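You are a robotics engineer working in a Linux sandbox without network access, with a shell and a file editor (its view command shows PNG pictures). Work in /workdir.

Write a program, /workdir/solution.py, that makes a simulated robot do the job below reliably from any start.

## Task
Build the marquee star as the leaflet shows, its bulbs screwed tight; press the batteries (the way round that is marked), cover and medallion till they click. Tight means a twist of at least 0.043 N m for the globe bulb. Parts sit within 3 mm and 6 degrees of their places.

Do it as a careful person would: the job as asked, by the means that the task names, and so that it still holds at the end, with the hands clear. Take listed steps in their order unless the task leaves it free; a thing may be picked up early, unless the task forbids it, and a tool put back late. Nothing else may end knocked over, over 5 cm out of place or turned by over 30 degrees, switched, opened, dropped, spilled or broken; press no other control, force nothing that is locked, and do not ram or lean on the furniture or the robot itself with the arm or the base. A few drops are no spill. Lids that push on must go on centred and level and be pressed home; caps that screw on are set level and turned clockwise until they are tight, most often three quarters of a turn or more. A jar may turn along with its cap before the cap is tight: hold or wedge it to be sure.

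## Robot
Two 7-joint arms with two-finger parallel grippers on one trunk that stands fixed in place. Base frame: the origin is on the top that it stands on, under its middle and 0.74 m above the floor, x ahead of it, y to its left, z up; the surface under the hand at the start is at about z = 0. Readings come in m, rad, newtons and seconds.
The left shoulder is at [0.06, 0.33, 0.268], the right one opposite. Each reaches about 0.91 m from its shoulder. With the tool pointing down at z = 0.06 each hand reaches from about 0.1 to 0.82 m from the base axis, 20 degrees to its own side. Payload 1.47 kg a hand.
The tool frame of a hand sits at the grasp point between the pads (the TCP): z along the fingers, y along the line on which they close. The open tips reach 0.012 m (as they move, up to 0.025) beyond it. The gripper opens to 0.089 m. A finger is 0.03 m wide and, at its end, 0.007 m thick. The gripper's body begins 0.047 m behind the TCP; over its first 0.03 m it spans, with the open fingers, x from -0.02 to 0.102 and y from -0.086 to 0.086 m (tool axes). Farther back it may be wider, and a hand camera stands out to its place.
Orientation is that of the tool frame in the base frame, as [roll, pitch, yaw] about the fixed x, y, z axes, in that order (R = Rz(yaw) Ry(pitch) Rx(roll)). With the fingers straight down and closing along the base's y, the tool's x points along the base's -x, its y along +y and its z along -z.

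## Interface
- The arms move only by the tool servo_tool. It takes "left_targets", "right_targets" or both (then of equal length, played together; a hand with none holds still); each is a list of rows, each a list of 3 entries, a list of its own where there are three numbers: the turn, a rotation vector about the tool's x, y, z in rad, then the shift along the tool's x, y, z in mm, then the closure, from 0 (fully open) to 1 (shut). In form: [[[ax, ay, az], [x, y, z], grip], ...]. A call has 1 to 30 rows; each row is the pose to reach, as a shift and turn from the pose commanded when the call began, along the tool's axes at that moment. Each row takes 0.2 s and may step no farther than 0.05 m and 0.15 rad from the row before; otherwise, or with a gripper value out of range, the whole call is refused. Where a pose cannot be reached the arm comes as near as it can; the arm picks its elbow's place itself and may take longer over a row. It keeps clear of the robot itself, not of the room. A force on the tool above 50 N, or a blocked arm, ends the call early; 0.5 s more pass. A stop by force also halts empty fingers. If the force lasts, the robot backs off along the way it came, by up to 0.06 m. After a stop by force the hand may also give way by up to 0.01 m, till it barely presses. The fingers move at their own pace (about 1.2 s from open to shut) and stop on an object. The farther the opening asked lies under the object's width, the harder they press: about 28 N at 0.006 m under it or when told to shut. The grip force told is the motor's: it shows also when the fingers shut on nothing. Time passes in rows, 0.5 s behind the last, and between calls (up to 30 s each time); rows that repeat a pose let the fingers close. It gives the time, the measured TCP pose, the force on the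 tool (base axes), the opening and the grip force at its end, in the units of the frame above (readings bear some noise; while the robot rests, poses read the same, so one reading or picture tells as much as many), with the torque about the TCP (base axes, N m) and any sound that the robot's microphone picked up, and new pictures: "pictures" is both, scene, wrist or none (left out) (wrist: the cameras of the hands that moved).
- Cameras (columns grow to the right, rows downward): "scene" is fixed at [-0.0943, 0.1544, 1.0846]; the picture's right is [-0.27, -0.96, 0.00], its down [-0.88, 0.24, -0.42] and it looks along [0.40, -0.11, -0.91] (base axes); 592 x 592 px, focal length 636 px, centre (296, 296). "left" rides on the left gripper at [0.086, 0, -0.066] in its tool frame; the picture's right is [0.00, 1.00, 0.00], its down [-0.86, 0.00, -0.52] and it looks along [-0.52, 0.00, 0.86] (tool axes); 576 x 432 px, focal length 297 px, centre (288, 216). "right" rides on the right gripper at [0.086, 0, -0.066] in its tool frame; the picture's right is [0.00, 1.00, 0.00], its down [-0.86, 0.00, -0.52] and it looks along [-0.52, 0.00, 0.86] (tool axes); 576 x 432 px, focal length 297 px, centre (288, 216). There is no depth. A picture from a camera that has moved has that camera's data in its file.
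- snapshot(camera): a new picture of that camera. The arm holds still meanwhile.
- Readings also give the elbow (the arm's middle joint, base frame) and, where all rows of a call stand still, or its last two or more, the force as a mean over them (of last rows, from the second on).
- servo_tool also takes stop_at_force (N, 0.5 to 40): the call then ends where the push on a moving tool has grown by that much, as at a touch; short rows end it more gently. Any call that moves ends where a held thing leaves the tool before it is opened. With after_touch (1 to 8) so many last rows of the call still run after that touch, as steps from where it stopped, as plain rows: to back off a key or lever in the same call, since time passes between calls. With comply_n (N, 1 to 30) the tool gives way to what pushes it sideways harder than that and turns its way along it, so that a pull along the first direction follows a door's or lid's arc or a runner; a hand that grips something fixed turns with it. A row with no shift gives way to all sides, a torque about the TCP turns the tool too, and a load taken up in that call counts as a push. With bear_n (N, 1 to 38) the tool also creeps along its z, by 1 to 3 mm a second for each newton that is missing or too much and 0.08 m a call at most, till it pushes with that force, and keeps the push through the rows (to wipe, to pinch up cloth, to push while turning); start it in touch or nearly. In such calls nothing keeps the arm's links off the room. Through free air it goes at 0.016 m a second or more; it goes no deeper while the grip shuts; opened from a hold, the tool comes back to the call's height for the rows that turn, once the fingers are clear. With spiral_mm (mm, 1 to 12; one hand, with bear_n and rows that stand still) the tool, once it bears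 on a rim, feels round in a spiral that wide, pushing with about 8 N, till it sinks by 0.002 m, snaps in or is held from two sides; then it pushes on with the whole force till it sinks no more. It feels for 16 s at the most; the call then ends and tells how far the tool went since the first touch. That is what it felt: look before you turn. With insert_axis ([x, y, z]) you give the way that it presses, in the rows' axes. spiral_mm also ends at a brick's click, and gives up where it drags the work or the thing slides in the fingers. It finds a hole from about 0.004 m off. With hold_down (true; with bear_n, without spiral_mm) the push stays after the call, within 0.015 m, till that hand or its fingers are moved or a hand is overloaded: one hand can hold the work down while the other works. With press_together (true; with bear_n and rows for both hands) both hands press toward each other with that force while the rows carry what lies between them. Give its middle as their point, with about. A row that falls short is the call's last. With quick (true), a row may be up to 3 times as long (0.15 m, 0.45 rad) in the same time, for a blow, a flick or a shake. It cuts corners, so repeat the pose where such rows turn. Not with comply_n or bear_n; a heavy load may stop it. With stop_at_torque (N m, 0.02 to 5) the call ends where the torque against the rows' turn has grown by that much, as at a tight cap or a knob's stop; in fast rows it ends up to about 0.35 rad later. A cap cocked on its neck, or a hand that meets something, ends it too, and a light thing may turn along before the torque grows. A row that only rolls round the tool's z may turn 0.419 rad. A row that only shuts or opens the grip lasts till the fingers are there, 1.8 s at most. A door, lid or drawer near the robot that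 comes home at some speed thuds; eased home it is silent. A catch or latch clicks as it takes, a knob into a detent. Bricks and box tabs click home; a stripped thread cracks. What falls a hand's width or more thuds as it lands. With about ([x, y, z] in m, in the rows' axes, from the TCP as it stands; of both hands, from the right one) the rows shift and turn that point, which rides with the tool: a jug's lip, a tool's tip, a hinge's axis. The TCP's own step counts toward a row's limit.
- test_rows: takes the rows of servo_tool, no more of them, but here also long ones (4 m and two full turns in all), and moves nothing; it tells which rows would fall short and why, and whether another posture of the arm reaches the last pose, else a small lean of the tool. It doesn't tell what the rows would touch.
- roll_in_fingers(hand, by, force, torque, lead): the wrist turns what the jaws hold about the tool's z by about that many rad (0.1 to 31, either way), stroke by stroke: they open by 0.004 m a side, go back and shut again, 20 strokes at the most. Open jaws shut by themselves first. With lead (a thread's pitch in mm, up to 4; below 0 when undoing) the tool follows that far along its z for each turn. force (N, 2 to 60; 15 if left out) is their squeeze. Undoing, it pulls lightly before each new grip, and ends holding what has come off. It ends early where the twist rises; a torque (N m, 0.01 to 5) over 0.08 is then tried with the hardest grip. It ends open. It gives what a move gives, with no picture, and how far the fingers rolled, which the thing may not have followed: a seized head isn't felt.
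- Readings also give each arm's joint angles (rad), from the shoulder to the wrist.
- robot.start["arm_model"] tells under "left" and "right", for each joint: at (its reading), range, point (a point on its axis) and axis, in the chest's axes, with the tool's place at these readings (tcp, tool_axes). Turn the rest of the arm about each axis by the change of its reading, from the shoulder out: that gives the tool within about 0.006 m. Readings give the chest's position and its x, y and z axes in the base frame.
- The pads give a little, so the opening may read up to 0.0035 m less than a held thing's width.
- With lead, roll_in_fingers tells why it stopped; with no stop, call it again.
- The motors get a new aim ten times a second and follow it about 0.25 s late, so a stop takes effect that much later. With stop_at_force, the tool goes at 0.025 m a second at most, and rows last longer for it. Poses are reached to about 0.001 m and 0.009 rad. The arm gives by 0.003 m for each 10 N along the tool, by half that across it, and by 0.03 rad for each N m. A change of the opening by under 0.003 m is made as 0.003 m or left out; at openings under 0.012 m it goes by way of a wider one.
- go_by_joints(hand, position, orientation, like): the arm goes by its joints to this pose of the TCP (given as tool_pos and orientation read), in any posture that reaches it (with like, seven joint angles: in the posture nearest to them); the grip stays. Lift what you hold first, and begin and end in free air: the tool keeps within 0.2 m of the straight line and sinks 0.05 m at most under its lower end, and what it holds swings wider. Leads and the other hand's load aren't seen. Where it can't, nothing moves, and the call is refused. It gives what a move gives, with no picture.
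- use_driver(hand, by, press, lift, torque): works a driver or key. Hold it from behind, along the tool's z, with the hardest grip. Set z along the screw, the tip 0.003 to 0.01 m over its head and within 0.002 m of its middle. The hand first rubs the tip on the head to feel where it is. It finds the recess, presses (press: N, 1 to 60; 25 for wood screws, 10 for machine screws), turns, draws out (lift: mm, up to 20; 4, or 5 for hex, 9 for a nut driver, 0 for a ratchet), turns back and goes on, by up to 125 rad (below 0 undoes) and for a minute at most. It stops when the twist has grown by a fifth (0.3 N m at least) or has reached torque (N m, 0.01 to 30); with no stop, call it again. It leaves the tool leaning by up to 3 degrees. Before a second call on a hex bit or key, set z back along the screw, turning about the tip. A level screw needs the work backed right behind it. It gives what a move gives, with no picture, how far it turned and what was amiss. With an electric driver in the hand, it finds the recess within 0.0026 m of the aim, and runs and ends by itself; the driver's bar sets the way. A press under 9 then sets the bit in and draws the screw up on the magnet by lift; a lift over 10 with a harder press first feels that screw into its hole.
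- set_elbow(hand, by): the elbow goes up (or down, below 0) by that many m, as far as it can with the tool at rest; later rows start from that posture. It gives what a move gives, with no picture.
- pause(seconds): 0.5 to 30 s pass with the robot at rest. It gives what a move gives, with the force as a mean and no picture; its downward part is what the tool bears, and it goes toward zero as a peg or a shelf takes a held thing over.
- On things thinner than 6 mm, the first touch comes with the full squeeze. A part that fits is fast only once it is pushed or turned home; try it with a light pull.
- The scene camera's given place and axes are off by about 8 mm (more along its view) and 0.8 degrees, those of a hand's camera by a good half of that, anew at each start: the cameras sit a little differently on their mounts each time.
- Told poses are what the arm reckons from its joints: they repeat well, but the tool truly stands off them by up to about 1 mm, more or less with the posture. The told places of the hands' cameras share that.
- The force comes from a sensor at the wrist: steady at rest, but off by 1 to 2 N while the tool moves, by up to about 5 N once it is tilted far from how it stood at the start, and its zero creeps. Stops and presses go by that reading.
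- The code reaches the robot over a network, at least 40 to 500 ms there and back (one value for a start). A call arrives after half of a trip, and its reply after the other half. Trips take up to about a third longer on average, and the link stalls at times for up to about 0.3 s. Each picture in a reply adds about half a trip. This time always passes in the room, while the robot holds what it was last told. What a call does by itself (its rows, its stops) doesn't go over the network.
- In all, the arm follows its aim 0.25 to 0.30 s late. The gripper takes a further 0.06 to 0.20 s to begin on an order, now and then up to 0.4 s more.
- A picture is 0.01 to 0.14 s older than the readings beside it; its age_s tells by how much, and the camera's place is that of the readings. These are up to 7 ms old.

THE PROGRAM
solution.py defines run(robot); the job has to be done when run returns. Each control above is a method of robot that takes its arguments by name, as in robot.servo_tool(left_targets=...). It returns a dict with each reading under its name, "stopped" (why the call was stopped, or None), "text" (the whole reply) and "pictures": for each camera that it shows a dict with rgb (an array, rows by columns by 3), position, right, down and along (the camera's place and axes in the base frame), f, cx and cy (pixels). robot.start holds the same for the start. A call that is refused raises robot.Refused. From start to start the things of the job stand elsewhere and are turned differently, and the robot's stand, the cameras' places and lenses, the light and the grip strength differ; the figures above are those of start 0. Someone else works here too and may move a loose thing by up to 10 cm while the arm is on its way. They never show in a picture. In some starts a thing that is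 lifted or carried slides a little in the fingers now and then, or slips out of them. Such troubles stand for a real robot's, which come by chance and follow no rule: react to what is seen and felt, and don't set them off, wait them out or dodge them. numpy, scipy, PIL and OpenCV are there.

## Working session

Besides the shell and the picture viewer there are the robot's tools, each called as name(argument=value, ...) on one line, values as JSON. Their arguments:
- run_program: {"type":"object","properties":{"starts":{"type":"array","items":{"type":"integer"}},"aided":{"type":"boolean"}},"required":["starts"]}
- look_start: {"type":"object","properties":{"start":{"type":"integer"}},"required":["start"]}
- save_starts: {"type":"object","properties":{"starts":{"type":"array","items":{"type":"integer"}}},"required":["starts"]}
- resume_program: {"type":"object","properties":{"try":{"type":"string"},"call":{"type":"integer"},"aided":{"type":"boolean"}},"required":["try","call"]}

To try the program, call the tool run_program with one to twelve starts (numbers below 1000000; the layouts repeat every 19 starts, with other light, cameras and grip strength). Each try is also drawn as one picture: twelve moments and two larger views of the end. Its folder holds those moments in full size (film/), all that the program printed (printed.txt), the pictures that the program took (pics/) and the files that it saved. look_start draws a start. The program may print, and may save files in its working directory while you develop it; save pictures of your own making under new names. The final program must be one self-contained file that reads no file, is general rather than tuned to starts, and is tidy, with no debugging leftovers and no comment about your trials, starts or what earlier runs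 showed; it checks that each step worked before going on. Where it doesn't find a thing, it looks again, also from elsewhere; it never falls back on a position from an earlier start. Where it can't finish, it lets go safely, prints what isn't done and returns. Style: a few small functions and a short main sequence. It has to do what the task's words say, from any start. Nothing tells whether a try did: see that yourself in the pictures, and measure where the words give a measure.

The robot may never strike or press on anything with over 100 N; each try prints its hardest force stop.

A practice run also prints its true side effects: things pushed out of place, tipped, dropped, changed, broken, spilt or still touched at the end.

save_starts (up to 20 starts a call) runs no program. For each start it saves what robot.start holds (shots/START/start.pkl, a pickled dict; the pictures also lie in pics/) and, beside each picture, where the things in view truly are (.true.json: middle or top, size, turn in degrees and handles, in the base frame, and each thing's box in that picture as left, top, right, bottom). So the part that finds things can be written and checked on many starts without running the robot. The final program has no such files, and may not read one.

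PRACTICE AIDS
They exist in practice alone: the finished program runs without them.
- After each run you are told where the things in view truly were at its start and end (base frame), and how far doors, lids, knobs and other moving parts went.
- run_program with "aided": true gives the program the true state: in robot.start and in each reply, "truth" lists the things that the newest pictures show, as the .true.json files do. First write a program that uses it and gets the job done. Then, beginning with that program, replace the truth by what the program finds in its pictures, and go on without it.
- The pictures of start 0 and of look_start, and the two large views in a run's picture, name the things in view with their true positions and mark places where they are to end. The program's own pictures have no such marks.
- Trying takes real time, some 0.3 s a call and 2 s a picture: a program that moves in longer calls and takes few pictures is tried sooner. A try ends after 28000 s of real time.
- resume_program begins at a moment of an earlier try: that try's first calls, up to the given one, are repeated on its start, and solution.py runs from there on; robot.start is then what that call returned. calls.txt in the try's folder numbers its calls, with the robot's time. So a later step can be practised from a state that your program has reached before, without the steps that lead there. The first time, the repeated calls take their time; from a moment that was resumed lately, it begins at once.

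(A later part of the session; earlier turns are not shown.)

```bash
cd /workdir && cat src/c_parts.py src/d_vision.py
```

```text
# ---------------------------------------------------------------- the parts

@dataclass(eq=False)
class Kind:
    name: str
    solid: np.ndarray        # spheres that fill it
    probes: list             # (colour, whether it should show, points) groups that tell it; the first is its middle
    step: float              # how finely to search for it
    turns: np.ndarray        # the headings to try in a search
    edges: object = None     # gives (points, directions, colour that is stronger inside) groups for an eye point
    twins: np.ndarray = field(default_factory=lambda: np.eye(4)[None])  # turns that leave its outline as it is
    marks: tuple = ()        # probes that tell the twins apart
    badge: tuple = ()        # a colour and its points, by which the mounted part marks the shell
    height: float = 0.0      # of its origin over what it rests on
    width: float = 0.0       # where it is gripped
    tips: float = 0.0        # how high the fingertips end there, in its own frame


RED, BLUE, YELLOW = np.array([(1, 0, 0), (0, 0, 1), (0, 0.65, -1)])
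FIFTHS = turn(z=around(5))
SOCKETS = ring(0.072, 0, 5)
HOLES = np.array([(-.0665, .03, 0), (0, .03, 0), (.0665, .03, 0), (-.0333, -.03, 0), (.0333, -.03, 0)])
STANDS = frame(HOLES + (0, 0, 0.046), (0, np.pi, 0))
GLOBE = 0.02


def copies(points, places):
    return (points + places[:, None]).reshape(-1, 3)


def circle(radius, z, places=np.zeros((1, 3)), count=24):
    """Edge points of level circles; a negative radius makes holes."""
    return copies(ring(abs(radius), z, count), places), np.tile(np.cross((0, 0, radius), ring(1, 0, count)), (len(places), 1))


def silhouette(points, eye, step=0.003):
    """The outline of the convex hull of the points as it is seen from the eye."""
    sight = unit(points.mean(0) - eye)
    across = unit(np.cross(sight, (0.3, 0.5, 0.1)))
    rays = (points - eye) / ((points - eye) @ sight)[:, None]
    return sides(points[ConvexHull(rays @ np.c_[across, np.cross(across, sight)]).vertices], step)


def shell_edges(eye):
    return [(*sides(star(0.1345, 0.0677, 0.042), 0.006), RED)]


def face_edges(eye):
    return [(*sides(star(0.125, 0.063, 0.0025), 0.006), BLUE), (*circle(-0.011, 0.0025, SOCKETS, 12), BLUE)]


def holder_edges(eye):
    return [(*sides(rectangle(0.095, 0.055, 0.019), 0.008), RED), (*circle(-0.0065, 0.019, HOLES, 12), RED)]


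def cover_edges(eye):
    foot, along = sides(rectangle(0.029, 0.029, 0), 0.002)
    shown = (abs(foot[:, 1]) > 0.0285) & (eye[1] * np.sign(foot[:, 1]) > 0.06)
    return [(*sides(rectangle(0.0286, 0.0286, 0.016), 0.002), None), (foot[shown], along[shown], None)]


def medallion_edges(eye):
    body = np.vstack([ring(0.0207, 0, 48), ring(0.0207, 0.021, 48)])
    return [(*silhouette(body, eye), None), (*silhouette(np.vstack([ring(0.0115, 0.025, 36), ring(0.0115, 0.023, 36)]), eye), RED)]


def battery_edges(eye):
    bands = [apply(turn(y=np.pi / 2), ring(0.007, x)) for x in (-0.025, 0.0238, 0.0095)]
    groups = [(*silhouette(np.vstack(bands[:2]), eye), None)]
    for band in bands:
        outward = band * (0, 1, 1)
        shown = (unit(outward) * unit(eye - band)).sum(1) > 0.25
        groups.append((band[shown], np.cross((1, 0, 0), outward[shown]), None))
    return groups


def globe_edges(eye):
    sight, sine = unit(eye), GLOBE / norm(eye)
    across = unit(np.cross(sight, (0.3, 0.5, 0.1)))
    limb = GLOBE * ring(np.sqrt(1 - sine ** 2), sine, 96) @ np.array([across, np.cross(sight, across), sight])
    limb = limb[limb[:, 2] < 0.016]
    return [(limb, np.cross(sight, limb), None)]


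def bulb_edges(eye):
    stem, along = silhouette(np.vstack([ring(0.0054, 0.024), ring(0.0054, 0.0368), ring(0.003, 0.04)]), eye, 0.001)
    shown = beside_globe(stem, eye) & (stem[:, 2] > 0.0255)
    return [*globe_edges(eye), (stem[shown], along[shown], YELLOW)]


def beside_globe(points, eye):
    """Whether points, given from the globe's middle, are not behind it."""
    return (norm(np.cross(unit(points - eye), eye), axis=-1) > GLOBE + 0.001) | (points @ eye > 0)


def leaflet_plane(across, up):
    points = grid(0, across, up)
    return points + vectors(x=0.55 * points[:, 2])


LEAFLET = Kind(
    "leaflet",
    spheres(np.vstack([leaflet_plane(np.linspace(-.205, .205, 29), np.linspace(.005, .26, 20)),
                       grid(np.linspace(0.01, 0.19, 13), (-0.205, 0.205), 0),
                       grid(0.19, (-0.205, 0.205), np.linspace(0, 0.05, 5))]), 0.008),
    [("table", False, ring(0.02, 0.02, 4)),
     ("white", True, leaflet_plane(np.linspace(-0.2, 0.2, 9), 0.007)),
     ("white", True, leaflet_plane((-0.203, 0.203), np.linspace(0.02, 0.25, 5))),
     ("table", False, leaflet_plane(np.linspace(-0.18, 0.18, 4), (0.05, 0.15, 0.24))),
     ("table", True, grid(-0.012, np.linspace(-0.2, 0.2, 9), 0)),
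     ("table", True, leaflet_plane((-0.225, 0.225), (0.0, 0.015)))],
    0.02, around(36))
SHELL = Kind(
    "shell",
    spheres(np.vstack([*(sides(star(0.133, 0.0665, z), 0.005)[0] for z in (0.041, 0.027, 0.013)),
                       star(0.1335, 0.066, 0.041), copies(ring(0.0085, 0.035, 10), SOCKETS),
                       copies(ring(0.0135, 0.027, 14), SOCKETS),
                       grid(np.linspace(-0.025, 0.025, 11), (-0.0277, 0.0277), 0.0203)]), 0.001),
    [("table", False, ring(0.05, 0.03, 10)),
     ("gold", True, sides(star(0.1305, 0.066, 0.042), 0.03)[0]),
     ("table", False, ring(0.12, 0.042, 5)),
     ("table", True, sides(star(0.155, 0.08, 0.042), 0.03)[0])],
    0.012, around(50)[:10], shell_edges, FIFTHS,
    marks=(("red", True, grid((-0.015, 0.015), (-0.0145, -0.012, -0.0095), 0.007)),))
FACE = Kind(
    "face",
    spheres(np.vstack([*(sides(star(0.125 * part, 0.063 * part, 0.002), 0.007)[0] for part in np.linspace(0.3, 1, 8)),
                       star(0.125, 0.063, 0.002), ring(0.013, 0.019, 12)])),
    [("white", True, ring(0.035, 0.003, 8)),
     ("white", True, sides(star(0.112, 0.056, 0.003), 0.04)[0]),
     ("white", False, sides(star(0.14, 0.071, 0.003), 0.04)[0]),
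     ("white", False, copies(ring(0.005, 0.002, 3), SOCKETS))],
    0.01, around(50)[:10], face_edges, FIFTHS, width=0.026, tips=0.005)
HOLDER = Kind(
    "holder", spheres(sheet(0.095, 0.055, 0.019)),
    [("wood", True, ring(0.018, 0.019, 6)),
     ("wood", True, sides(rectangle(0.089, 0.049, 0.019), 0.03)[0]),
     ("wood", False, sides(rectangle(0.106, 0.066, 0.012), 0.03)[0])],
    0.008, around(48)[:24], holder_edges, turn(z=around(2)),
    marks=(("wood", False, copies(ring(0.003, 0.019, 3), HOLES)),))
REST = Kind(
    "battery rest", spheres(sheet(0.035, 0.04, 0.004)),
    [("table", False, ring(0.02, 0.004, 6)),
     ("wood", True, grid((-.028, -.014, 0, .014, .028), (-.036, -.005, .005, .036), .004)),
     ("table", True, sides(rectangle(0.042, 0.047, 0.002), 0.02)[0])],
    0.007, around(24)[:12])
BATTERY = Kind(
    "battery", spheres(vectors(x=np.linspace(-0.018, 0.018, 7)), 0.007),
    [("blue", True, ring(0.003, 0.003, 4)),
     ("blue", True, grid(np.linspace(-0.021, 0.005, 5), (-0.0045, 0, 0.0045), 0.002)),
     ("red", True, grid((0.012, 0.021), (-0.0045, 0.0045), 0.002)),
     ("blue", False, sides(rectangle(0.031, 0.011, 0), 0.01)[0])],
    0.003, around(36), battery_edges, badge=("red", grid((0.012, 0.021), (-0.0045, 0.0045), -0.002)),
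    height=0.007, width=0.0138, tips=-0.0045)
COVER = Kind(
    "cover", spheres(np.vstack([sheet(0.029, 0.029, 0.016), sides(rectangle(0.029, 0.029, 0), 0.006)[0]])),
    [("dark", True, ring(0.015, 0.016, 6)),
     ("dark", True, sides(rectangle(0.025, 0.025, 0.016), 0.01)[0]),
     ("dark", True, rectangle(0.026, 0.026, 0.016)),
     ("dark", False, sides(rectangle(0.037, 0.037, 0.01), 0.012)[0])],
    0.005, around(32)[:8], cover_edges, width=0.0577, tips=0.005)
MEDALLION = Kind(
    "medallion", spheres(np.vstack([*(ring(0.021, z) for z in (0, 0.011, 0.022)), ring(0.011, 0.025, 12)])),
    [("blue", True, ring(0.0175, 0.022, 12)),
     ("warm", True, ring(0.008, 0.025, 8)),
     ("blue", False, ring(0.031, 0.012, 12))],
    0.004, around(1), medallion_edges, width=0.0413, tips=0.009)
BULB = Kind(
    "bulb", spheres(vectors(z=(0, 0.021, 0.028, 0.035)), (GLOBE, 0.008, 0.006, 0.006)),
    [("cream", True, ring(0.008, 0, 6)),
     ("cream", True, ring(0.016, 0, 12)),
     ("cream", False, ring(0.027, 0, 16))],
    0.005, around(1), bulb_edges, badge=("cream", ring(0.008, 0, 6)), height=GLOBE, width=0.0393)
GLOBE_ALONE = replace(BULB, edges=globe_edges)

# Where the parts lie in the shell before they are pressed or screwed home, in the order of the leaflet.
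SEATS = {BATTERY: shift(x=(-0.015, 0.015), z=0.018) @ turn(z=-np.pi / 2),
         COVER: shift(z=(0.0102,)) @ turn(z=np.pi / 2),
         FACE: shift(z=(0.028,)),
         BULB: frame(SOCKETS + (0, 0, 0.0655), (0, np.pi, 0)),
         MEDALLION: shift(z=(0.036,))}


class Thing:
    """A thing in the room, with the parts that have been mounted on it."""

    def __init__(self, kind, pose):
        self.kind, self.pose = kind, pose
        self.shape, self.marks, self.parts = kind.solid, list(kind.marks), []

    def solid(self):
        return spheres(apply(self.pose, self.shape[:, :3]), self.shape[:, 3])

    def mount(self, kind, seat):
        self.parts.append((kind, seat))
        self.shape = np.vstack([self.shape, Thing(kind, seat).solid()])
        self.marks = [(kind.badge[0], True, apply(seat, kind.badge[1])) for seat in self.seats(kind) if kind.badge]

    def seats(self, kind):
        return [seat for mounted, seat in self.parts if mounted is kind]


# ---------------------------------------------------------------- seeing

def ramp(value, off, on):
    return np.clip((value - off) / (on - off), 0, 1)


def balanced(rgb):
    """The picture, scaled so that the green table top has one fixed colour."""
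    image = rgb.astype(np.float32) + 4
    pixels = cv2.blur(image, (5, 5))[::4, ::4].reshape(-1, 3)
    green = (pixels[:, 1] > 1.12 * pixels[:, 0]) & (pixels[:, 1] > 1.05 * pixels[:, 2]) & (pixels[:, 1] > 33)
    table = np.median(pixels[green], 0) if green.mean() > 0.01 else np.float32((70, 91, 77))
    return image / table * np.float32((0.77, 1, 0.85))


def colours(image):
    """How light each pixel is, and how well it matches each named colour, from 0 to 1."""
    red, green, blue = cv2.split(cv2.GaussianBlur(image, (0, 0), 0.7))
    u, v, light = np.log(red / green), np.log(blue / green), np.maximum(red, green)
    pale = ramp(u, -0.13, -0.06) * ramp(u, 0.17, 0.12)
    return {"light": light,
            "table": ramp(u, -0.1, -0.17) * ramp(v, 0.05, -0.03) * ramp(v, -0.5, -0.35),
            "white": pale * ramp(v, -0.18, -0.11) * ramp(v, 0.15, 0.08) * ramp(light, 1.0, 1.4),
            "cream": pale * ramp(v, -0.5, -0.38) * ramp(v, -0.07, -0.14) * ramp(light, 0.7, 1.0),
            "wood": ramp(u, 0.1, 0.16) * ramp(v, -0.62, -0.5) * ramp(v, -0.1, -0.18) * ramp(light, 0.95, 1.25),
            "gold": ramp(u, -0.1, 0.02) * ramp(v, -0.33, -0.5),
            "brass": ramp(v, -0.15, -1.3),
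            "warm": ramp(u, -0.02, 0.06) * ramp(v, -0.1, -0.25),
            "dark": ramp(u, -0.15, -0.07) * ramp(v, -0.25, -0.12) * ramp(v, 0.2, 0.1) * ramp(light, 1.2, 0.95),
            "blue": ramp(v, 0.04, 0.13) * ramp(u, 0.4, 0.25) * ramp(light, 1.6, 1.25),
            "red": ramp(u, 0.35, 0.6) * ramp(v, -0.45, -0.25)}


class View:
    """A hand camera's picture, with the pixels that the robot itself or the leaflet covers."""

    def __init__(self, picture, arm):
        axes = np.array([picture["right"], picture["down"], picture["along"]]).T
        self.told = frame(picture["position"], Rotation.from_matrix(axes).as_rotvec())
        self.arm, self.tool = arm, arm.pose
        self.focal, self.centre = picture["f"], np.array([picture["cx"], picture["cy"]]) - 0.5
        self.image = balanced(picture["rgb"])
        self.colours = colours(self.image)
        self.open = np.zeros(self.image.shape[:2], np.uint8)
        self.open[2:-2, 2:-2] = 1
        fingers = hand_boxes(arm.width)[:4] + arm.doubt * np.array([[-1], [1]])
        for box in corners(fingers):
            self.hide(apply(self.tool, box))

    @property
    def camera(self):
        return self.told @ self.arm.mount

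    def pixels(self, local):
        """Where points that are given in the camera's frame lie in the picture."""
        return local[..., :2] / np.maximum(local[..., 2:], 0.005) * self.focal + self.centre

    def hide(self, points):
        outline = cv2.convexHull(self.pixels(apply(inv(self.camera), points)).clip(-9e3, 9e3).astype(np.int32))
        cv2.fillConvexPoly(self.open, outline, 0)

    def hide_spheres(self, balls):
        local = apply(inv(self.camera), balls[:, :3])
        for centre, pixel, radius in zip(local, self.pixels(local), balls[:, 3]):
            if centre[2] > radius + 0.01 and abs(pixel).max() < 2000:
                size = self.focal * radius / centre[2] * (norm(centre) / centre[2]) ** 0.5
                cv2.circle(self.open, (round(pixel[0]), round(pixel[1])), round(size), 0, -1)

    def index(self, pixels):
        height, width = self.open.shape
        return np.clip(pixels[..., 1] + 0.5, 0, height - 1).astype(int), np.clip(pixels[..., 0] + 0.5, 0, width - 1).astype(int)

    def probe(self, colour, points):
        """The colour's strength at points of the room, and the weight of each: 0 where it can't be seen."""
        local = (points - spot(self.camera)) @ self.camera[:3, :3]
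        index = self.index(self.pixels(local))
        return self.colours[colour][index], self.open[index] * (0.2 / np.maximum(local[..., 2], 0.1)) ** 2

    def edges(self, kind, pose, reach):
        """Finds a model's edges (posed in the camera's frame): model points, pixels found and edge normals."""
        found, steps = [], np.arange(-reach - 2, reach + 2.1, 0.5)
        for points, directions, inside in kind.edges(spot(inv(pose))):
            pixels = self.pixels(apply(pose, points))
            along = unit(self.pixels(apply(pose, points + 1e-4 * unit(directions))) - pixels)
            normals = np.c_[-along[:, 1], along[:, 0]]
            strips = (pixels[:, None, None] + normals[:, None, None] * steps[:, None]
                      + along[:, None, None] * np.array([-1, 0, 1])[:, None, None])
            profiles = np.stack([ndimage.map_coordinates(channel, [strips[..., 1], strips[..., 0]], order=1).mean(1)
                                 for channel in cv2.split(self.image)], -1)
            slopes = -2 * ndimage.gaussian_filter1d(profiles, 1.2, axis=1, order=1)
            strength = norm(slopes, axis=2) / 1.7 if inside is None else slopes @ inside
            rows, peak = np.arange(len(points)), (strength * np.exp(-(steps / reach) ** 2 / 2))[:, 3:-3].argmax(1) + 3
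            peak = peak + (strength[rows, peak + 1] > strength[rows, peak]) - (strength[rows, peak - 1] > strength[rows, peak])
            before, top, after = (strength[rows, peak + k] for k in (-1, 0, 1))
            offsets = steps[peak] + 0.25 * np.clip((before - after) / np.minimum(before - 2 * top + after, -1e-6), -1, 1)
            edge = pixels + normals * offsets[:, None]
            shown = (self.open[self.index(pixels)] & self.open[self.index(edge)]) > 0
            edge[(top < 0.035) | (top < before) | (top < after)] = np.nan
            found.append((points[shown], edge[shown], normals[shown]))
        return [np.vstack(part) for part in zip(*found)]


HEIGHTS = np.linspace(-1, 1, 10000)
DIRECTIONS = vectors(*np.sqrt(1 - HEIGHTS ** 2) * [f(2.39996 * np.arange(10000)) for f in (np.cos, np.sin)], HEIGHTS)


def share(views, colour, points):
    """The colour's strength at the points over all views; 0.5 where no view shows them."""
    strength, weight = np.swapaxes([view.probe(colour, points) for view in views], 0, 1)
    return ((strength * weight).sum(0) + 0.005) / (weight.sum(0) + 0.01)


def likeness(views, probes, poses):
    """How well the pictures match the probes at each pose, from 0 to 1."""
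    total = 1.0
    for colour, present, points in probes:
        strength = share(views, colour, apply(poses, points)).mean(-1)
        total = total * (0.05 + 0.95 * (strength if present else 1 - strength))
    return total ** (1 / len(probes))


def nudged(pose, axes, change):
    """The pose after shifts and turns (six numbers) along the given axes, about its own origin."""
    pivot = frame(spot(pose), rotvec(axes))
    return pivot @ frame(change[..., :3], change[..., 3:6]) @ inv(pivot) @ pose


def settle(views, probes, pose, spread, axes=np.eye(4)):
    """Climbs to the nearby pose that matches the probes best; returns it and its likeness."""
    random, spread = np.random.default_rng(0), np.asarray(spread, float)
    middle, width = np.zeros(6), np.ones(6)
    for _ in range(6):
        trials = np.vstack([middle, middle + width * random.normal(size=(300, 6))]) * (spread > 0)
        scores = likeness(views, probes, nudged(pose, axes, trials * spread))
        best = trials[np.argsort(0.004 * (trials ** 2).sum(1) - scores)[:30]]
        middle, width = best.mean(0), best.std(0) + 0.03
    pose = nudged(pose, axes, middle * spread)
    return pose, likeness(views, probes, pose)


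def search(views, kind, places, count=1):
    """The best poses of a kind of thing over the places, apart from each other, each with its likeness."""
    middle = likeness(views, kind.probes[:1], frame(places))
    poses = combine(frame(places[np.argsort(-middle)[:np.clip((middle > 0.55).sum(), 1, 2500)]]), turn(z=kind.turns))
    scores = np.concatenate([likeness(views, kind.probes, part) for part in np.array_split(poses, len(poses) // 4000 + 1)])
    spread = (kind.step, kind.step, 0, 0, 0, np.diff(kind.turns).max(initial=0) / 2)
    found = []
    while len(found) < count + 2 and scores.max() > 0.3:
        start = poses[scores.argmax()]
        pose, score = settle(views, kind.probes, start, spread)
        if all(norm(spot(pose) - spot(other)) > 0.025 for other, _ in found):
            found.append((pose, score))
        scores[cdist(spot(poses), [spot(start), spot(pose)]).min(1) < 0.02] = 0
    return sorted(found, key=lambda entry: -entry[1])


def fit_edges(views, kind, posed, spread, reaches):
    """Finds the unknowns for which the model, posed(unknowns) in each camera's frame, lies on the edges.

    Returns them and the share of the edge points in sight that agree.
    """
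    spread = np.asarray(spread, float)
    unknowns = np.zeros(len(spread))
    for reach in reaches:
        found = [view.edges(kind, pose, reach) for view, pose in zip(views, posed(unknowns * spread))]

        def misses(values):
            return np.nan_to_num(np.concatenate([((view.pixels(apply(pose, points)) - pixels) * normals).sum(1)
                                                 for view, pose, (points, pixels, normals)
                                                 in zip(views, posed(values * spread), found)]), nan=99)

        miss = misses(unknowns)
        slopes = np.array([misses(unknowns + 0.01 * step) - miss for step in np.eye(len(spread))]).T / 0.01
        step = np.zeros(len(spread))
        for _ in range(5):
            weighted = slopes.T / (1 + ((miss + slopes @ step) / (0.25 * reach)) ** 2) ** 2 / 0.7 ** 2
            step = -np.linalg.solve(weighted @ slopes + np.eye(len(spread)), weighted @ miss + unknowns)
        unknowns = unknowns + step
    return unknowns * spread, (abs(misses(unknowns)) < 1).sum() / max(len(miss), 25)


def refine(views, kind, pose, spread, axes=np.eye(4), reaches=(7, 5, 3, 2, 2)):
    change, support = fit_edges(views, kind, lambda change: [inv(view.camera) @ nudged(pose, axes, change) for view in views],
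                                spread, reaches)
    return nudged(pose, axes, change), support


def pointing(position, direction):
    """A bulb's pose: z along its stem, y level."""
    return frame(position) @ turn(z=np.arctan2(direction[1], direction[0])) @ turn(y=np.arccos(np.clip(direction[2], -1, 1)))


def open_ends(views, pose):
    """Positive if the cover's x runs through its open ends: only a skirt is much darker at its foot than the table."""
    evidence = 0.0
    for side, sign in zip(pose @ turn(z=around(4)), (1, -1, 1, -1)):
        lines = apply(side @ shift(z=(-0.004, 0.0035, 0.01)), grid(0.029, np.linspace(-0.02, 0.02, 21), 0))
        for view in views:
            facing = unit(spot(view.camera) - lines[1, 10]) @ side[:3, 0]
            light, weight = view.probe("light", lines)
            dip = np.log(light[1] ** 2 / light[0] / light[2])
            evidence += sign * max(0, facing - 0.2) * ((dip + 0.45) * weight.min(0)).mean()
    return evidence


def find_stem(views, pose, directions, bias):
    """The bulb's pose with its stem along the direction in which the pictures best show a brass outline."""
    depths = np.r_[np.tile(np.linspace(0.026, 0.034, 6), 2), [0.035] * 7][:, None]
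    angles = np.r_[[-1] * 6, [1] * 6, np.linspace(-0.75, 0.75, 7)][:, None] * np.pi / 2
    axis, total, weights = directions[:, None] * depths, 0.0, 0.01
    for view in views:
        eye = spot(view.camera) - spot(pose)
        sight = unit(eye - axis)
        side = unit(np.cross(directions[:, None], sight))
        outward = np.cos(angles) * np.cross(sight, side) + np.sin(angles) * side
        gap = max(0.001, 1.5 * norm(eye) / view.focal)
        inner, weight = view.probe("brass", spot(pose) + axis + (0.0054 - gap) * outward)
        outer, _ = view.probe("brass", spot(pose) + axis + (0.0054 + gap) * outward)
        shown = beside_globe(axis + 0.0054 * outward, eye)
        total = total + ((np.minimum(inner - outer, 0.5) - 0.05) * weight * shown).mean(1)
        weights += weight.max()
    pose = aimed(pose, directions[np.argmax(total / weights + bias)])
    return refine(views, BULB, pose, (0.0005, 0.0005, 0.0005, 0.05, 0.05, 0), pose, (6, 4, 3, 2))[0]
```

```bash
cd /workdir && cat src/e_plan.py src/f_world.py
```

```text
# ---------------------------------------------------------------- keeping clear

def hand_clearance(poses, opening, obstacles, bounds):
    """The gap between the hand at each pose and the obstacles (spheres) and bounds (planes)."""
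    boxes = hand_boxes(opening)
    gaps = (bounds[:, 3] - apply(poses, corners(boxes).reshape(-1, 3)) @ bounds[:, :3].T).min((1, 2), initial=0.03)
    middles, halves = boxes.mean(1), (boxes[:, 1] - boxes[:, 0]) / 2
    for index, back in enumerate(inv(poses)):
        local = apply(back, obstacles[:, :3])
        local[:, 1] = abs(local[:, 1])
        near = (abs(local - (0.03, 0, -0.06)).max(1) - obstacles[:, 3] < 0.12)
        outside = norm(np.maximum(abs(local[near, None] - middles) - halves, 0), axis=2)
        gaps[index] = min(gaps[index], (outside - obstacles[near, 3:]).min(initial=0.03))
    return gaps


def sphere_clearance(centres, radii, obstacles, bounds):
    """The gap between each set of spheres and the obstacles and bounds."""
    gaps = (bounds[:, 3] - centres @ bounds[:, :3].T - np.outer(radii, norm(bounds[:, :3], axis=1))).min((1, 2))
    tall = obstacles[obstacles[:, 2] + obstacles[:, 3] > (centres[..., 2] - radii).min() - 0.03]
    for index, group in enumerate(centres):
        gaps[index] = min(gaps[index], (cdist(tall[:, :3], group) - tall[:, 3:] - radii).min(initial=0.03))
    return gaps


def crowding(gaps, least, ample):
    return np.where(gaps < least, np.inf, 2 * np.maximum(0, (ample - gaps) / (ample - least)) ** 2)


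def postures(world, arm, poses):
    """The cost of the arm's best posture for each tool pose (infinite if there is none), and its joints."""
    chain, obstacles = arm.chain, world.obstacles(arm, parked=True)
    costs, best = np.full(len(poses), np.inf), np.zeros((len(poses), 7))
    for swivel in (0.0, 0.7, -0.7, 1.4, -1.4):
        todo = np.flatnonzero((costs > 0.4) & (norm(spot(poses @ shift(z=-0.247)) - chain.shoulder, axis=1) < 0.73))
        joints, reached = chain.solve(poses[todo], chain.seeds(poses[todo], swivel))
        todo, joints = todo[reached], joints[reached]
        if len(todo):
            gaps = sphere_clearance(chain.links(joints)[:, 2:], LINK_RADII[2:], obstacles, world.bounds)
            cost = chain.strain(joints) + crowding(gaps, 0.005, 0.025)
            better = cost < costs[todo]
            costs[todo[better]], best[todo[better]] = cost[better], joints[better]
    return costs, best


def rate(world, arm, poses, opening, ignore=(), approach=None):
    """The cost of working at each tool pose, coming straight from the approach poses."""
    obstacles = np.vstack([world.obstacles(arm, ignore, parked=True), arm.pedestal + SELF_MARGIN])
    costs = np.where((slant(poses) > 0.8) | arm.shuns(poses), np.inf, 1.2 * slant(poses))
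    free = np.flatnonzero(np.isfinite(costs))
    costs[free] += crowding(hand_clearance(poses[free], opening, obstacles, world.bounds), 0.001, 0.008)
    free = np.flatnonzero(np.isfinite(costs))
    strain, joints = postures(world, arm, poses[free])
    costs[free] += strain
    if approach is not None:
        free, joints = free[np.isfinite(strain)], joints[np.isfinite(strain)]
        above, reached = arm.chain.solve(approach[free], joints)
        reached &= abs(above - joints).max(1, initial=0) < 1.0
        costs[free] += np.where(reached, arm.chain.strain(above) / 2, np.inf)
        for poses_on_way in (approach[free], (approach[free] + poses[free]) / 2):
            costs[free] += crowding(hand_clearance(poses_on_way, opening, obstacles, world.bounds), 0.001, 0.008)
    return costs


def way_clearance(world, arm, joints):
    """The gap to the surroundings at each of a series of postures, with what the hand holds."""
    tools, obstacles = arm.chain.forward(joints)[0], world.obstacles(arm)
    gaps = sphere_clearance(arm.chain.links(joints)[:, 2:], LINK_RADII[2:], obstacles, world.bounds)
    obstacles, bounds = np.vstack([obstacles, arm.pedestal + SELF_MARGIN]), np.vstack([world.bounds, (0, 0, -1, -0.035)])
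    gaps = np.minimum(gaps, hand_clearance(tools, arm.width, obstacles, bounds))
    if arm.load:
        solid = arm.load.kind.solid[::1 + len(arm.load.kind.solid) // 120]
        gaps = np.minimum(gaps, sphere_clearance(apply(tools @ arm.hold, solid[:, :3]), solid[:, 3], obstacles, bounds))
    return gaps


def routes(arm, goal):
    """Ways through joint space to the goal posture: the direct one, then ever higher and wider ones."""
    ends = np.array([arm.joints, goal])
    yield ends
    tools = arm.chain.forward(ends)[0]
    for outward in (0.0, 0.08, -0.08):
        for height in (0.04, 0.08, 0.14, 0.22, 0.32):
            away = outward * unit((spot(tools) - arm.chain.shoulder) * (1, 1, 0))
            rise = np.maximum(0, spot(tools)[:, 2].min() + height - spot(tools)[:, 2])
            raised, _ = arm.chain.solve(frame(away + vectors(z=rise)) @ tools, ends)
            raised[:, 6] = ends[:, 6]
            yield np.array([ends[0], *raised, ends[1]])
            middle = np.array([raised[:, 0].mean(), -0.2, 0, 2.0, 0, 1.35, ends[:, 6].mean()])
            yield np.array([ends[0], raised[0], middle, raised[1], ends[1]])


def legs(arm, start, end):
    """Splits a joint move until the tool stays near the straight line in each piece."""
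    path = spot(arm.chain.forward(np.linspace(start, end, 9))[0])
    line = np.linspace(path[0], path[-1], 9)
    if norm(path - line, axis=1).max() < 0.12 and path[:, 2].min() > line[:, 2].min() - 0.03:
        return [end] if abs(end - start).max() > 0.004 else []
    return legs(arm, start, (start + end) / 2) + legs(arm, (start + end) / 2, end)


def go_to_posture(world, arm, goal):
    """Takes the first way that is clear enough, else the clearest; returns whether the arm got there."""
    best, best_gap = None, -np.inf
    enough = min(0.018, way_clearance(world, arm, np.array([arm.joints, goal])).min() - 0.002)
    for route in routes(arm, goal):
        way = np.vstack([np.linspace(a, b, int(abs(b - a).max() / 0.07) + 3) for a, b in zip(route, route[1:])])
        gap = way_clearance(world, arm, way).min()
        if gap > best_gap:
            best, best_gap = route, gap
        if gap >= enough:
            break
    return best_gap >= min(enough, 0.004) and all(
        arm.swing(joints) for start, end in zip(best, best[1:]) for joints in legs(arm, start, end))


def park(world, arm):
    goal = np.append(PARKED[:6], np.clip(arm.joints[6], -2.5, 2.5))
    if abs(arm.joints - goal)[:6].max() > 0.1 and not go_to_posture(world, arm, goal):
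        raise Setback(f"can't get the {arm.name} arm out of the way")


def travel(world, arm, pose, working):
    """Takes the tool to the pose, in a posture that gets straight on to the working pose; returns whether it could."""
    costs, joints = postures(world, arm, working[None])
    joints, reached = arm.chain.solve(pose[None], joints)
    if np.isfinite(costs[0]) and reached[0] and not arm.shuns(working):
        park(world, world.other(arm))
        if go_to_posture(world, arm, joints[0]) and arm.can_reach(working):
            return True
        arm.barred.append(working)
    return False


def travel_to_best(world, arm, poses, costs, height=0.0):
    """Takes the tool that high over the cheapest pose that it can get to; returns that pose's number."""
    for index in np.argsort(costs)[:np.isfinite(costs).sum()][:20]:
        if travel(world, arm, shift(z=height) @ poses[index], poses[index]):
            return index
    raise Setback(f"the {arm.name} arm can't get there")


def viewpoint(camera, yaw, lean):
    """The tool pose that puts its camera there, looking down and leaning toward the yaw."""
    return frame(camera) @ turn(z=yaw) @ turn(y=-lean) @ DOWN @ inv(CAMERA)


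def vantage(world, arm, target, height, yaw):
    """Takes the hand to where it looks at the target from that high, as near to the yaw and upright as it can."""
    yaws, tilts = np.array([0, 0.5, -0.5, 1, -1, 2, -2, 3]), np.array([0, 0.3, -0.3, 0.6])
    poses = combine(frame(target), turn(z=yaw + yaws), turn(y=tilts), DOWN, shift(z=-height))
    costs = rate(world, arm, poses, FULL_OPENING + 0.02) + np.repeat(abs(yaws), len(tilts))
    travel_to_best(world, arm, poses, costs)


# ---------------------------------------------------------------- finding things

NEEDED = ((FACE, 1), (HOLDER, 1), (REST, 1), (BATTERY, 2), (COVER, 1), (MEDALLION, 1), (BULB, 5))
SURVEY = ((0.54, 0.15, 1.6, 0.13), (0.47, 0.16, 1.7, 0.6), (0.42, 0.28, 2.3, 0.6), (0.18, 0.15, -1.3, 0.4))
SECOND_LOOK = ((0.3, 0.08, -0.9, 0.0), (0.43, 0.1, 0.0, 0.3), (0.34, 0.26, 1.4, 0.45))


class World:
    """The arms and what is known to lie around them."""

    def __init__(self, robot):
        self.robot, self.arms = robot, [Arm(robot, "left"), Arm(robot, "right")]
        self.things, self.table, self.covered, self.shell = [], None, None, None
        self.bounds = np.array([[0, 0, -1, -0.29]])

    def other(self, arm):
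        return self.arms[1 - self.arms.index(arm)]

    def all(self, kind):
        return [thing for thing in self.things if thing.kind is kind]

    def obstacles(self, arm, ignore=(), parked=False):
        other = self.other(arm)
        return np.vstack([POST + SELF_MARGIN, other.body(PARKED if parked else other.joints) + SELF_MARGIN,
                          *(thing.solid() for thing in self.things if thing not in (arm.load, *ignore))])

    def on_table(self, step, centre=(0.4, 0), radius=1.0, margin=0.0):
        points = grid(*(middle + np.arange(-radius, radius, step) for middle in centre[:2]), 0)
        return points[(points[:, :2] @ self.table[:, :2].T + self.table[:, 2]).max(1) < -margin]

    def places(self, kind, centre=(0.4, 0), radius=1.1):
        """Where a loose thing may have its origin: on the table, on flat things or in a seat."""
        points = self.on_table(kind.step, centre, radius, 0.05 if kind is LEAFLET else -0.02)
        if kind not in (LEAFLET, SHELL, HOLDER, REST, FACE):
            flat = [thing.solid() for thing in self.things if thing.kind in (HOLDER, REST)]
            flat += [Thing(FACE, self.shell.pose @ seat).solid() for seat in self.shell.seats(FACE)]
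            for solid in flat:
                gaps, nearest = KDTree(solid[:, :2]).query(points[:, :2], distance_upper_bound=0.007)
                points[np.isfinite(gaps), 2] = solid[nearest[np.isfinite(gaps)], 2]
        points[:, 2] += kind.height
        if kind is BULB:
            points = np.vstack([points, *(spot(holder.pose @ STANDS) for holder in self.all(HOLDER))])
        if kind in SEATS:
            points = np.vstack([points, spot(self.shell.pose @ SEATS[kind])])
        return points[norm(points[:, :2] - centre[:2], axis=1) < radius]

    def stance(self, globe):
        """The direction of the stem if a bulb with its globe there stands in the holder or in a socket."""
        seats = np.vstack([self.shell.pose @ SEATS[BULB], *(holder.pose @ STANDS for holder in self.all(HOLDER))])
        offsets = spot(seats) - globe
        for offset in offsets[(norm(offsets[:, :2], axis=1) < 0.014) & (abs(offsets[:, 2]) < 0.0055)]:
            return unit(np.append(offset[:2] * ramp(norm(offset[:2]), 0.0015, 0.003), -0.028))
        return None

    def taken(self, kind, but=None):
        """The origins of the known things of a kind, loose or mounted."""
        return np.array([(9, 9, 9), *(spot(thing.pose) for thing in self.all(kind) if thing is not but),
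                         *(spot(self.shell.pose @ seat) for seat in self.shell.seats(kind))])

    def mask(self, view):
        view.hide_spheres(np.vstack([POST, *(arm.body(arm.joints)[:29] for arm in self.arms)]) - (0, 0, 0, 0.004))
        for leaflet in self.all(LEAFLET):
            view.hide(leaflet.solid()[:, :3])
        return view

    def look(self, arm):
        """A new picture. What the hand holds is measured in it and then masked."""
        view = View(self.robot.snapshot(camera=arm.name)["pictures"][arm.name], arm)
        if arm.load:
            measure_hold(arm, view)
            view.hide_spheres(arm.load.solid() + (0, 0, 0, 0.005))
        return self.mask(view)


def measure_hold(arm, view):
    """Finds how the load sits between the fingers now; it may have slid or swung since it was gripped."""
    arm.check_load()
    kind, pose = arm.load.kind, arm.pose @ arm.gripped
    shape, spread = GLOBE_ALONE if kind is BULB else kind, (0.002, 0.0004, 0.002, 0.006, 0.06, 0.04)
    fits = [refine([view], shape, pose, spread, arm.pose)]
    if fits[0][1] < 0.7:
        slides = grid((-0.005, 0, 0.005), 0 if kind is BULB else (-0.15, 0, 0.15), (0, 0.005, 0.01))
        fits += [refine([view], shape, nudged(pose, arm.pose, np.array([x, 0, z, 0, swing, 0])), spread, arm.pose)
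                 for x, swing, z in slides]
    pose, support = max(fits, key=lambda fit: fit[1] - 20 * apart(pose, fit[0]))
    if support < 0.35:
        raise Setback(f"can't make out the {kind.name} in the fingers")
    if kind is BULB:
        near = DIRECTIONS[DIRECTIONS @ pose[:3, 2] > 0.6]
        pose = find_stem([view], pose, near, -0.25 * norm(near - pose[:3, 2], axis=1))
    arm.load.pose, arm.hold = pose, inv(arm.pose) @ pose


def oriented(views, thing, pose):
    """Of the poses with that outline, the one whose marks show, or else the nearest to the thing's last one."""
    twins = pose @ thing.kind.twins
    scores = np.maximum(likeness(views, thing.marks, twins), 0.55) if thing.marks else 0
    return twins[np.argmax(scores - 0.01 * norm(rotvec(inv(thing.pose) @ twins), axis=1))]


def outline(world, views, thing, pose, doubt):
    """Fits the thing's edges near the pose; returns the pose and the share of the edges that agree."""
    kind = thing.kind
    if kind is BULB:
        pose, support = refine(views, GLOBE_ALONE, pose, (doubt, doubt, 0.001, 0, 0, 0), reaches=(10, 6, 3, 2))
        stem = world.stance(spot(pose))
        if stem is None:
            lying = DIRECTIONS[abs(DIRECTIONS[:, 2]) < 0.72]
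            pose = find_stem(views, pose, lying, -0.12 * abs(lying[:, 2] + 0.39))
            stem = pose[:3, 2]
        return pointing(spot(pose), stem), support
    spread = (doubt, doubt, 0.0007, 0.003, 0.003, 0.1 * (kind is not MEDALLION))
    fitted, support = refine(views, kind, pose, spread, reaches=(12, 8, 5, 3, 2, 2))
    if kind is COVER and spot(pose)[2] < 0.003 and open_ends(views, fitted) < -0.015:
        fitted, support = refine(views, kind, fitted @ turn(z=np.pi / 2), spread)
    return level(fitted, spot(pose)[2]), support


def recognise(world, thing, view):
    """Finds the thing in the view, where it was or up to 0.14 m from there; returns whether it did."""
    pose, support = outline(world, [view], thing, thing.pose, 0.004)
    if support < 0.6:
        places = world.places(thing.kind, spot(thing.pose), 0.14)
        places = places[cdist(places, world.taken(thing.kind, thing)).min(1) > 0.02]
        fits = [outline(world, [view], thing, oriented([view], thing, guess), 0.004)
                for guess, score in search([view], thing.kind, places) if score > 0.5]
        pose, support = max([(pose, support), *fits], key=lambda fit: fit[1])
    if support >= 0.55:
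        thing.pose = pose
    return support >= 0.55


def locate(world, arm, thing):
    """Looks at the thing from where the hand is, then from higher up and other sides; returns the view."""
    yaw = heading(arm.pose @ DOWN)
    for height, around_by in ((0.16, 0), (0.22, 2.1), (0.22, -2.1), (None, None)):
        view = world.look(arm)
        if recognise(world, thing, view):
            return view
        if height:
            vantage(world, arm, spot(thing.pose), height, yaw + around_by)
    raise Setback(f"the {thing.kind.name} is not where it was")


def look_around(world, stations):
    views = []
    for arm, side in zip(world.arms, (1, -1)):
        for x, y, yaw, lean in stations:
            pose = viewpoint((x, side * y, 0.5), side * yaw, lean)
            if travel(world, arm, pose, pose):
                views.append(world.look(arm))
    return views


def find_room(world, views):
    """Finds the table, the leaflet on it and the wall behind the leaflet."""
    x, y = np.arange(-0.3, 1.1, 0.01), np.arange(-1, 1, 0.01)
    cells = grid(x, y, 0)
    green = share(views, "table", cells).reshape(len(y), len(x)) > 0.6
    labels = ndimage.label(ndimage.binary_opening(green, iterations=2))[0].ravel()
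    top = cells[labels == np.bincount(labels)[1:].argmax() + 1]
    world.table, world.covered = ConvexHull(top[:, :2]).equations, cells[~green.ravel()]
    leaflet = search(views, LEAFLET, world.places(LEAFLET))[0][0]
    world.things = [Thing(LEAFLET, leaflet)]
    normals = (leaflet @ turn(z=np.linspace(-0.45, 0.45, 61)))[:, :3, 0]
    depths = top @ normals.T
    back = (depths > depths.max(0) - 0.02).sum(0).argmax()
    world.bounds = np.array([[0, 0, -2, -0.002], [*normals[back], depths[:, back].max() + 0.025]])
    for view in views:
        world.mask(view)


def find_shell(world, views):
    found = search(views, SHELL, world.places(SHELL))
    if not found or found[0][1] < 0.6:
        raise Setback("can't find the shell")
    world.shell = world.shell or Thing(SHELL, found[0][0])
    world.shell.pose = oriented(views, world.shell, found[0][0])
    world.things = [*world.all(LEAFLET), world.shell]


def find_parts(world, views):
    """Finds what is still loose; returns whether all of it was found."""
    world.things, complete = [*world.all(LEAFLET), world.shell], True
    for kind, count in NEEDED:
        count -= len(world.shell.seats(kind))
        places = world.places(kind)
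        found = search(views, kind, places[cdist(places, world.taken(kind)).min(1) > 0.02], count) if count else []
        things = [Thing(kind, pose) for pose, score in found[:count] if score > 0.72]
        for thing in things:
            thing.pose = oriented(views, thing, thing.pose)
            if kind.edges:
                thing.pose = outline(world, views, thing, thing.pose, 0.003)[0]
        world.things += things
        complete &= len(things) == count
    return complete


def calibrate(world, arm):
    """Finds how the arm's camera really sits, from views of the shell's rim with the wrist turned."""
    shell, views = world.shell, []
    first = np.arctan2(*(spot(shell.pose) - arm.chain.shoulder)[1::-1])
    for yaw, height in zip(first + np.array([0.7, 2.3, 3.9, 5.5]), (0.17, 0.11, 0.17, 0.11)):
        vantage(world, arm, spot(shell.pose @ shift(z=0.042)), height, yaw)
        views.append(world.look(arm))
    guess = settle(views, SHELL.probes, shell.pose, (0.008, 0.008, 0, 0, 0, 0.05))[0]

    def placed(change):
        return guess @ frame((*change[6:8], 0), (0, 0, change[8]))

    change, support = fit_edges(
        views, SHELL, lambda change: [inv(view.told @ frame(change[:3], change[3:6])) @ placed(change) for view in views],
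        (*[0.005] * 3, *[0.012] * 3, 0.006, 0.006, 0.05), (20, 14, 10, 7, 5, 3, 2, 2))
    if support < 0.7:
        raise Setback("the views of the shell don't agree")
    arm.mount, arm.doubt = frame(change[:3], change[3:6]), 0.001
    shell.pose = oriented(views, shell, placed(change))


def survey(world, stations):
    """Finds everything anew with the hands' cameras; the first time, also calibrates them."""
    views = look_around(world, stations)
    if world.table is None:
        find_room(world, views)
    find_shell(world, views)
    for arm in reversed(world.arms):
        if arm.doubt > 0.001:
            calibrate(world, arm)
    if not find_parts(world, views) and stations == SURVEY:
        find_parts(world, views + look_around(world, SECOND_LOOK))
```

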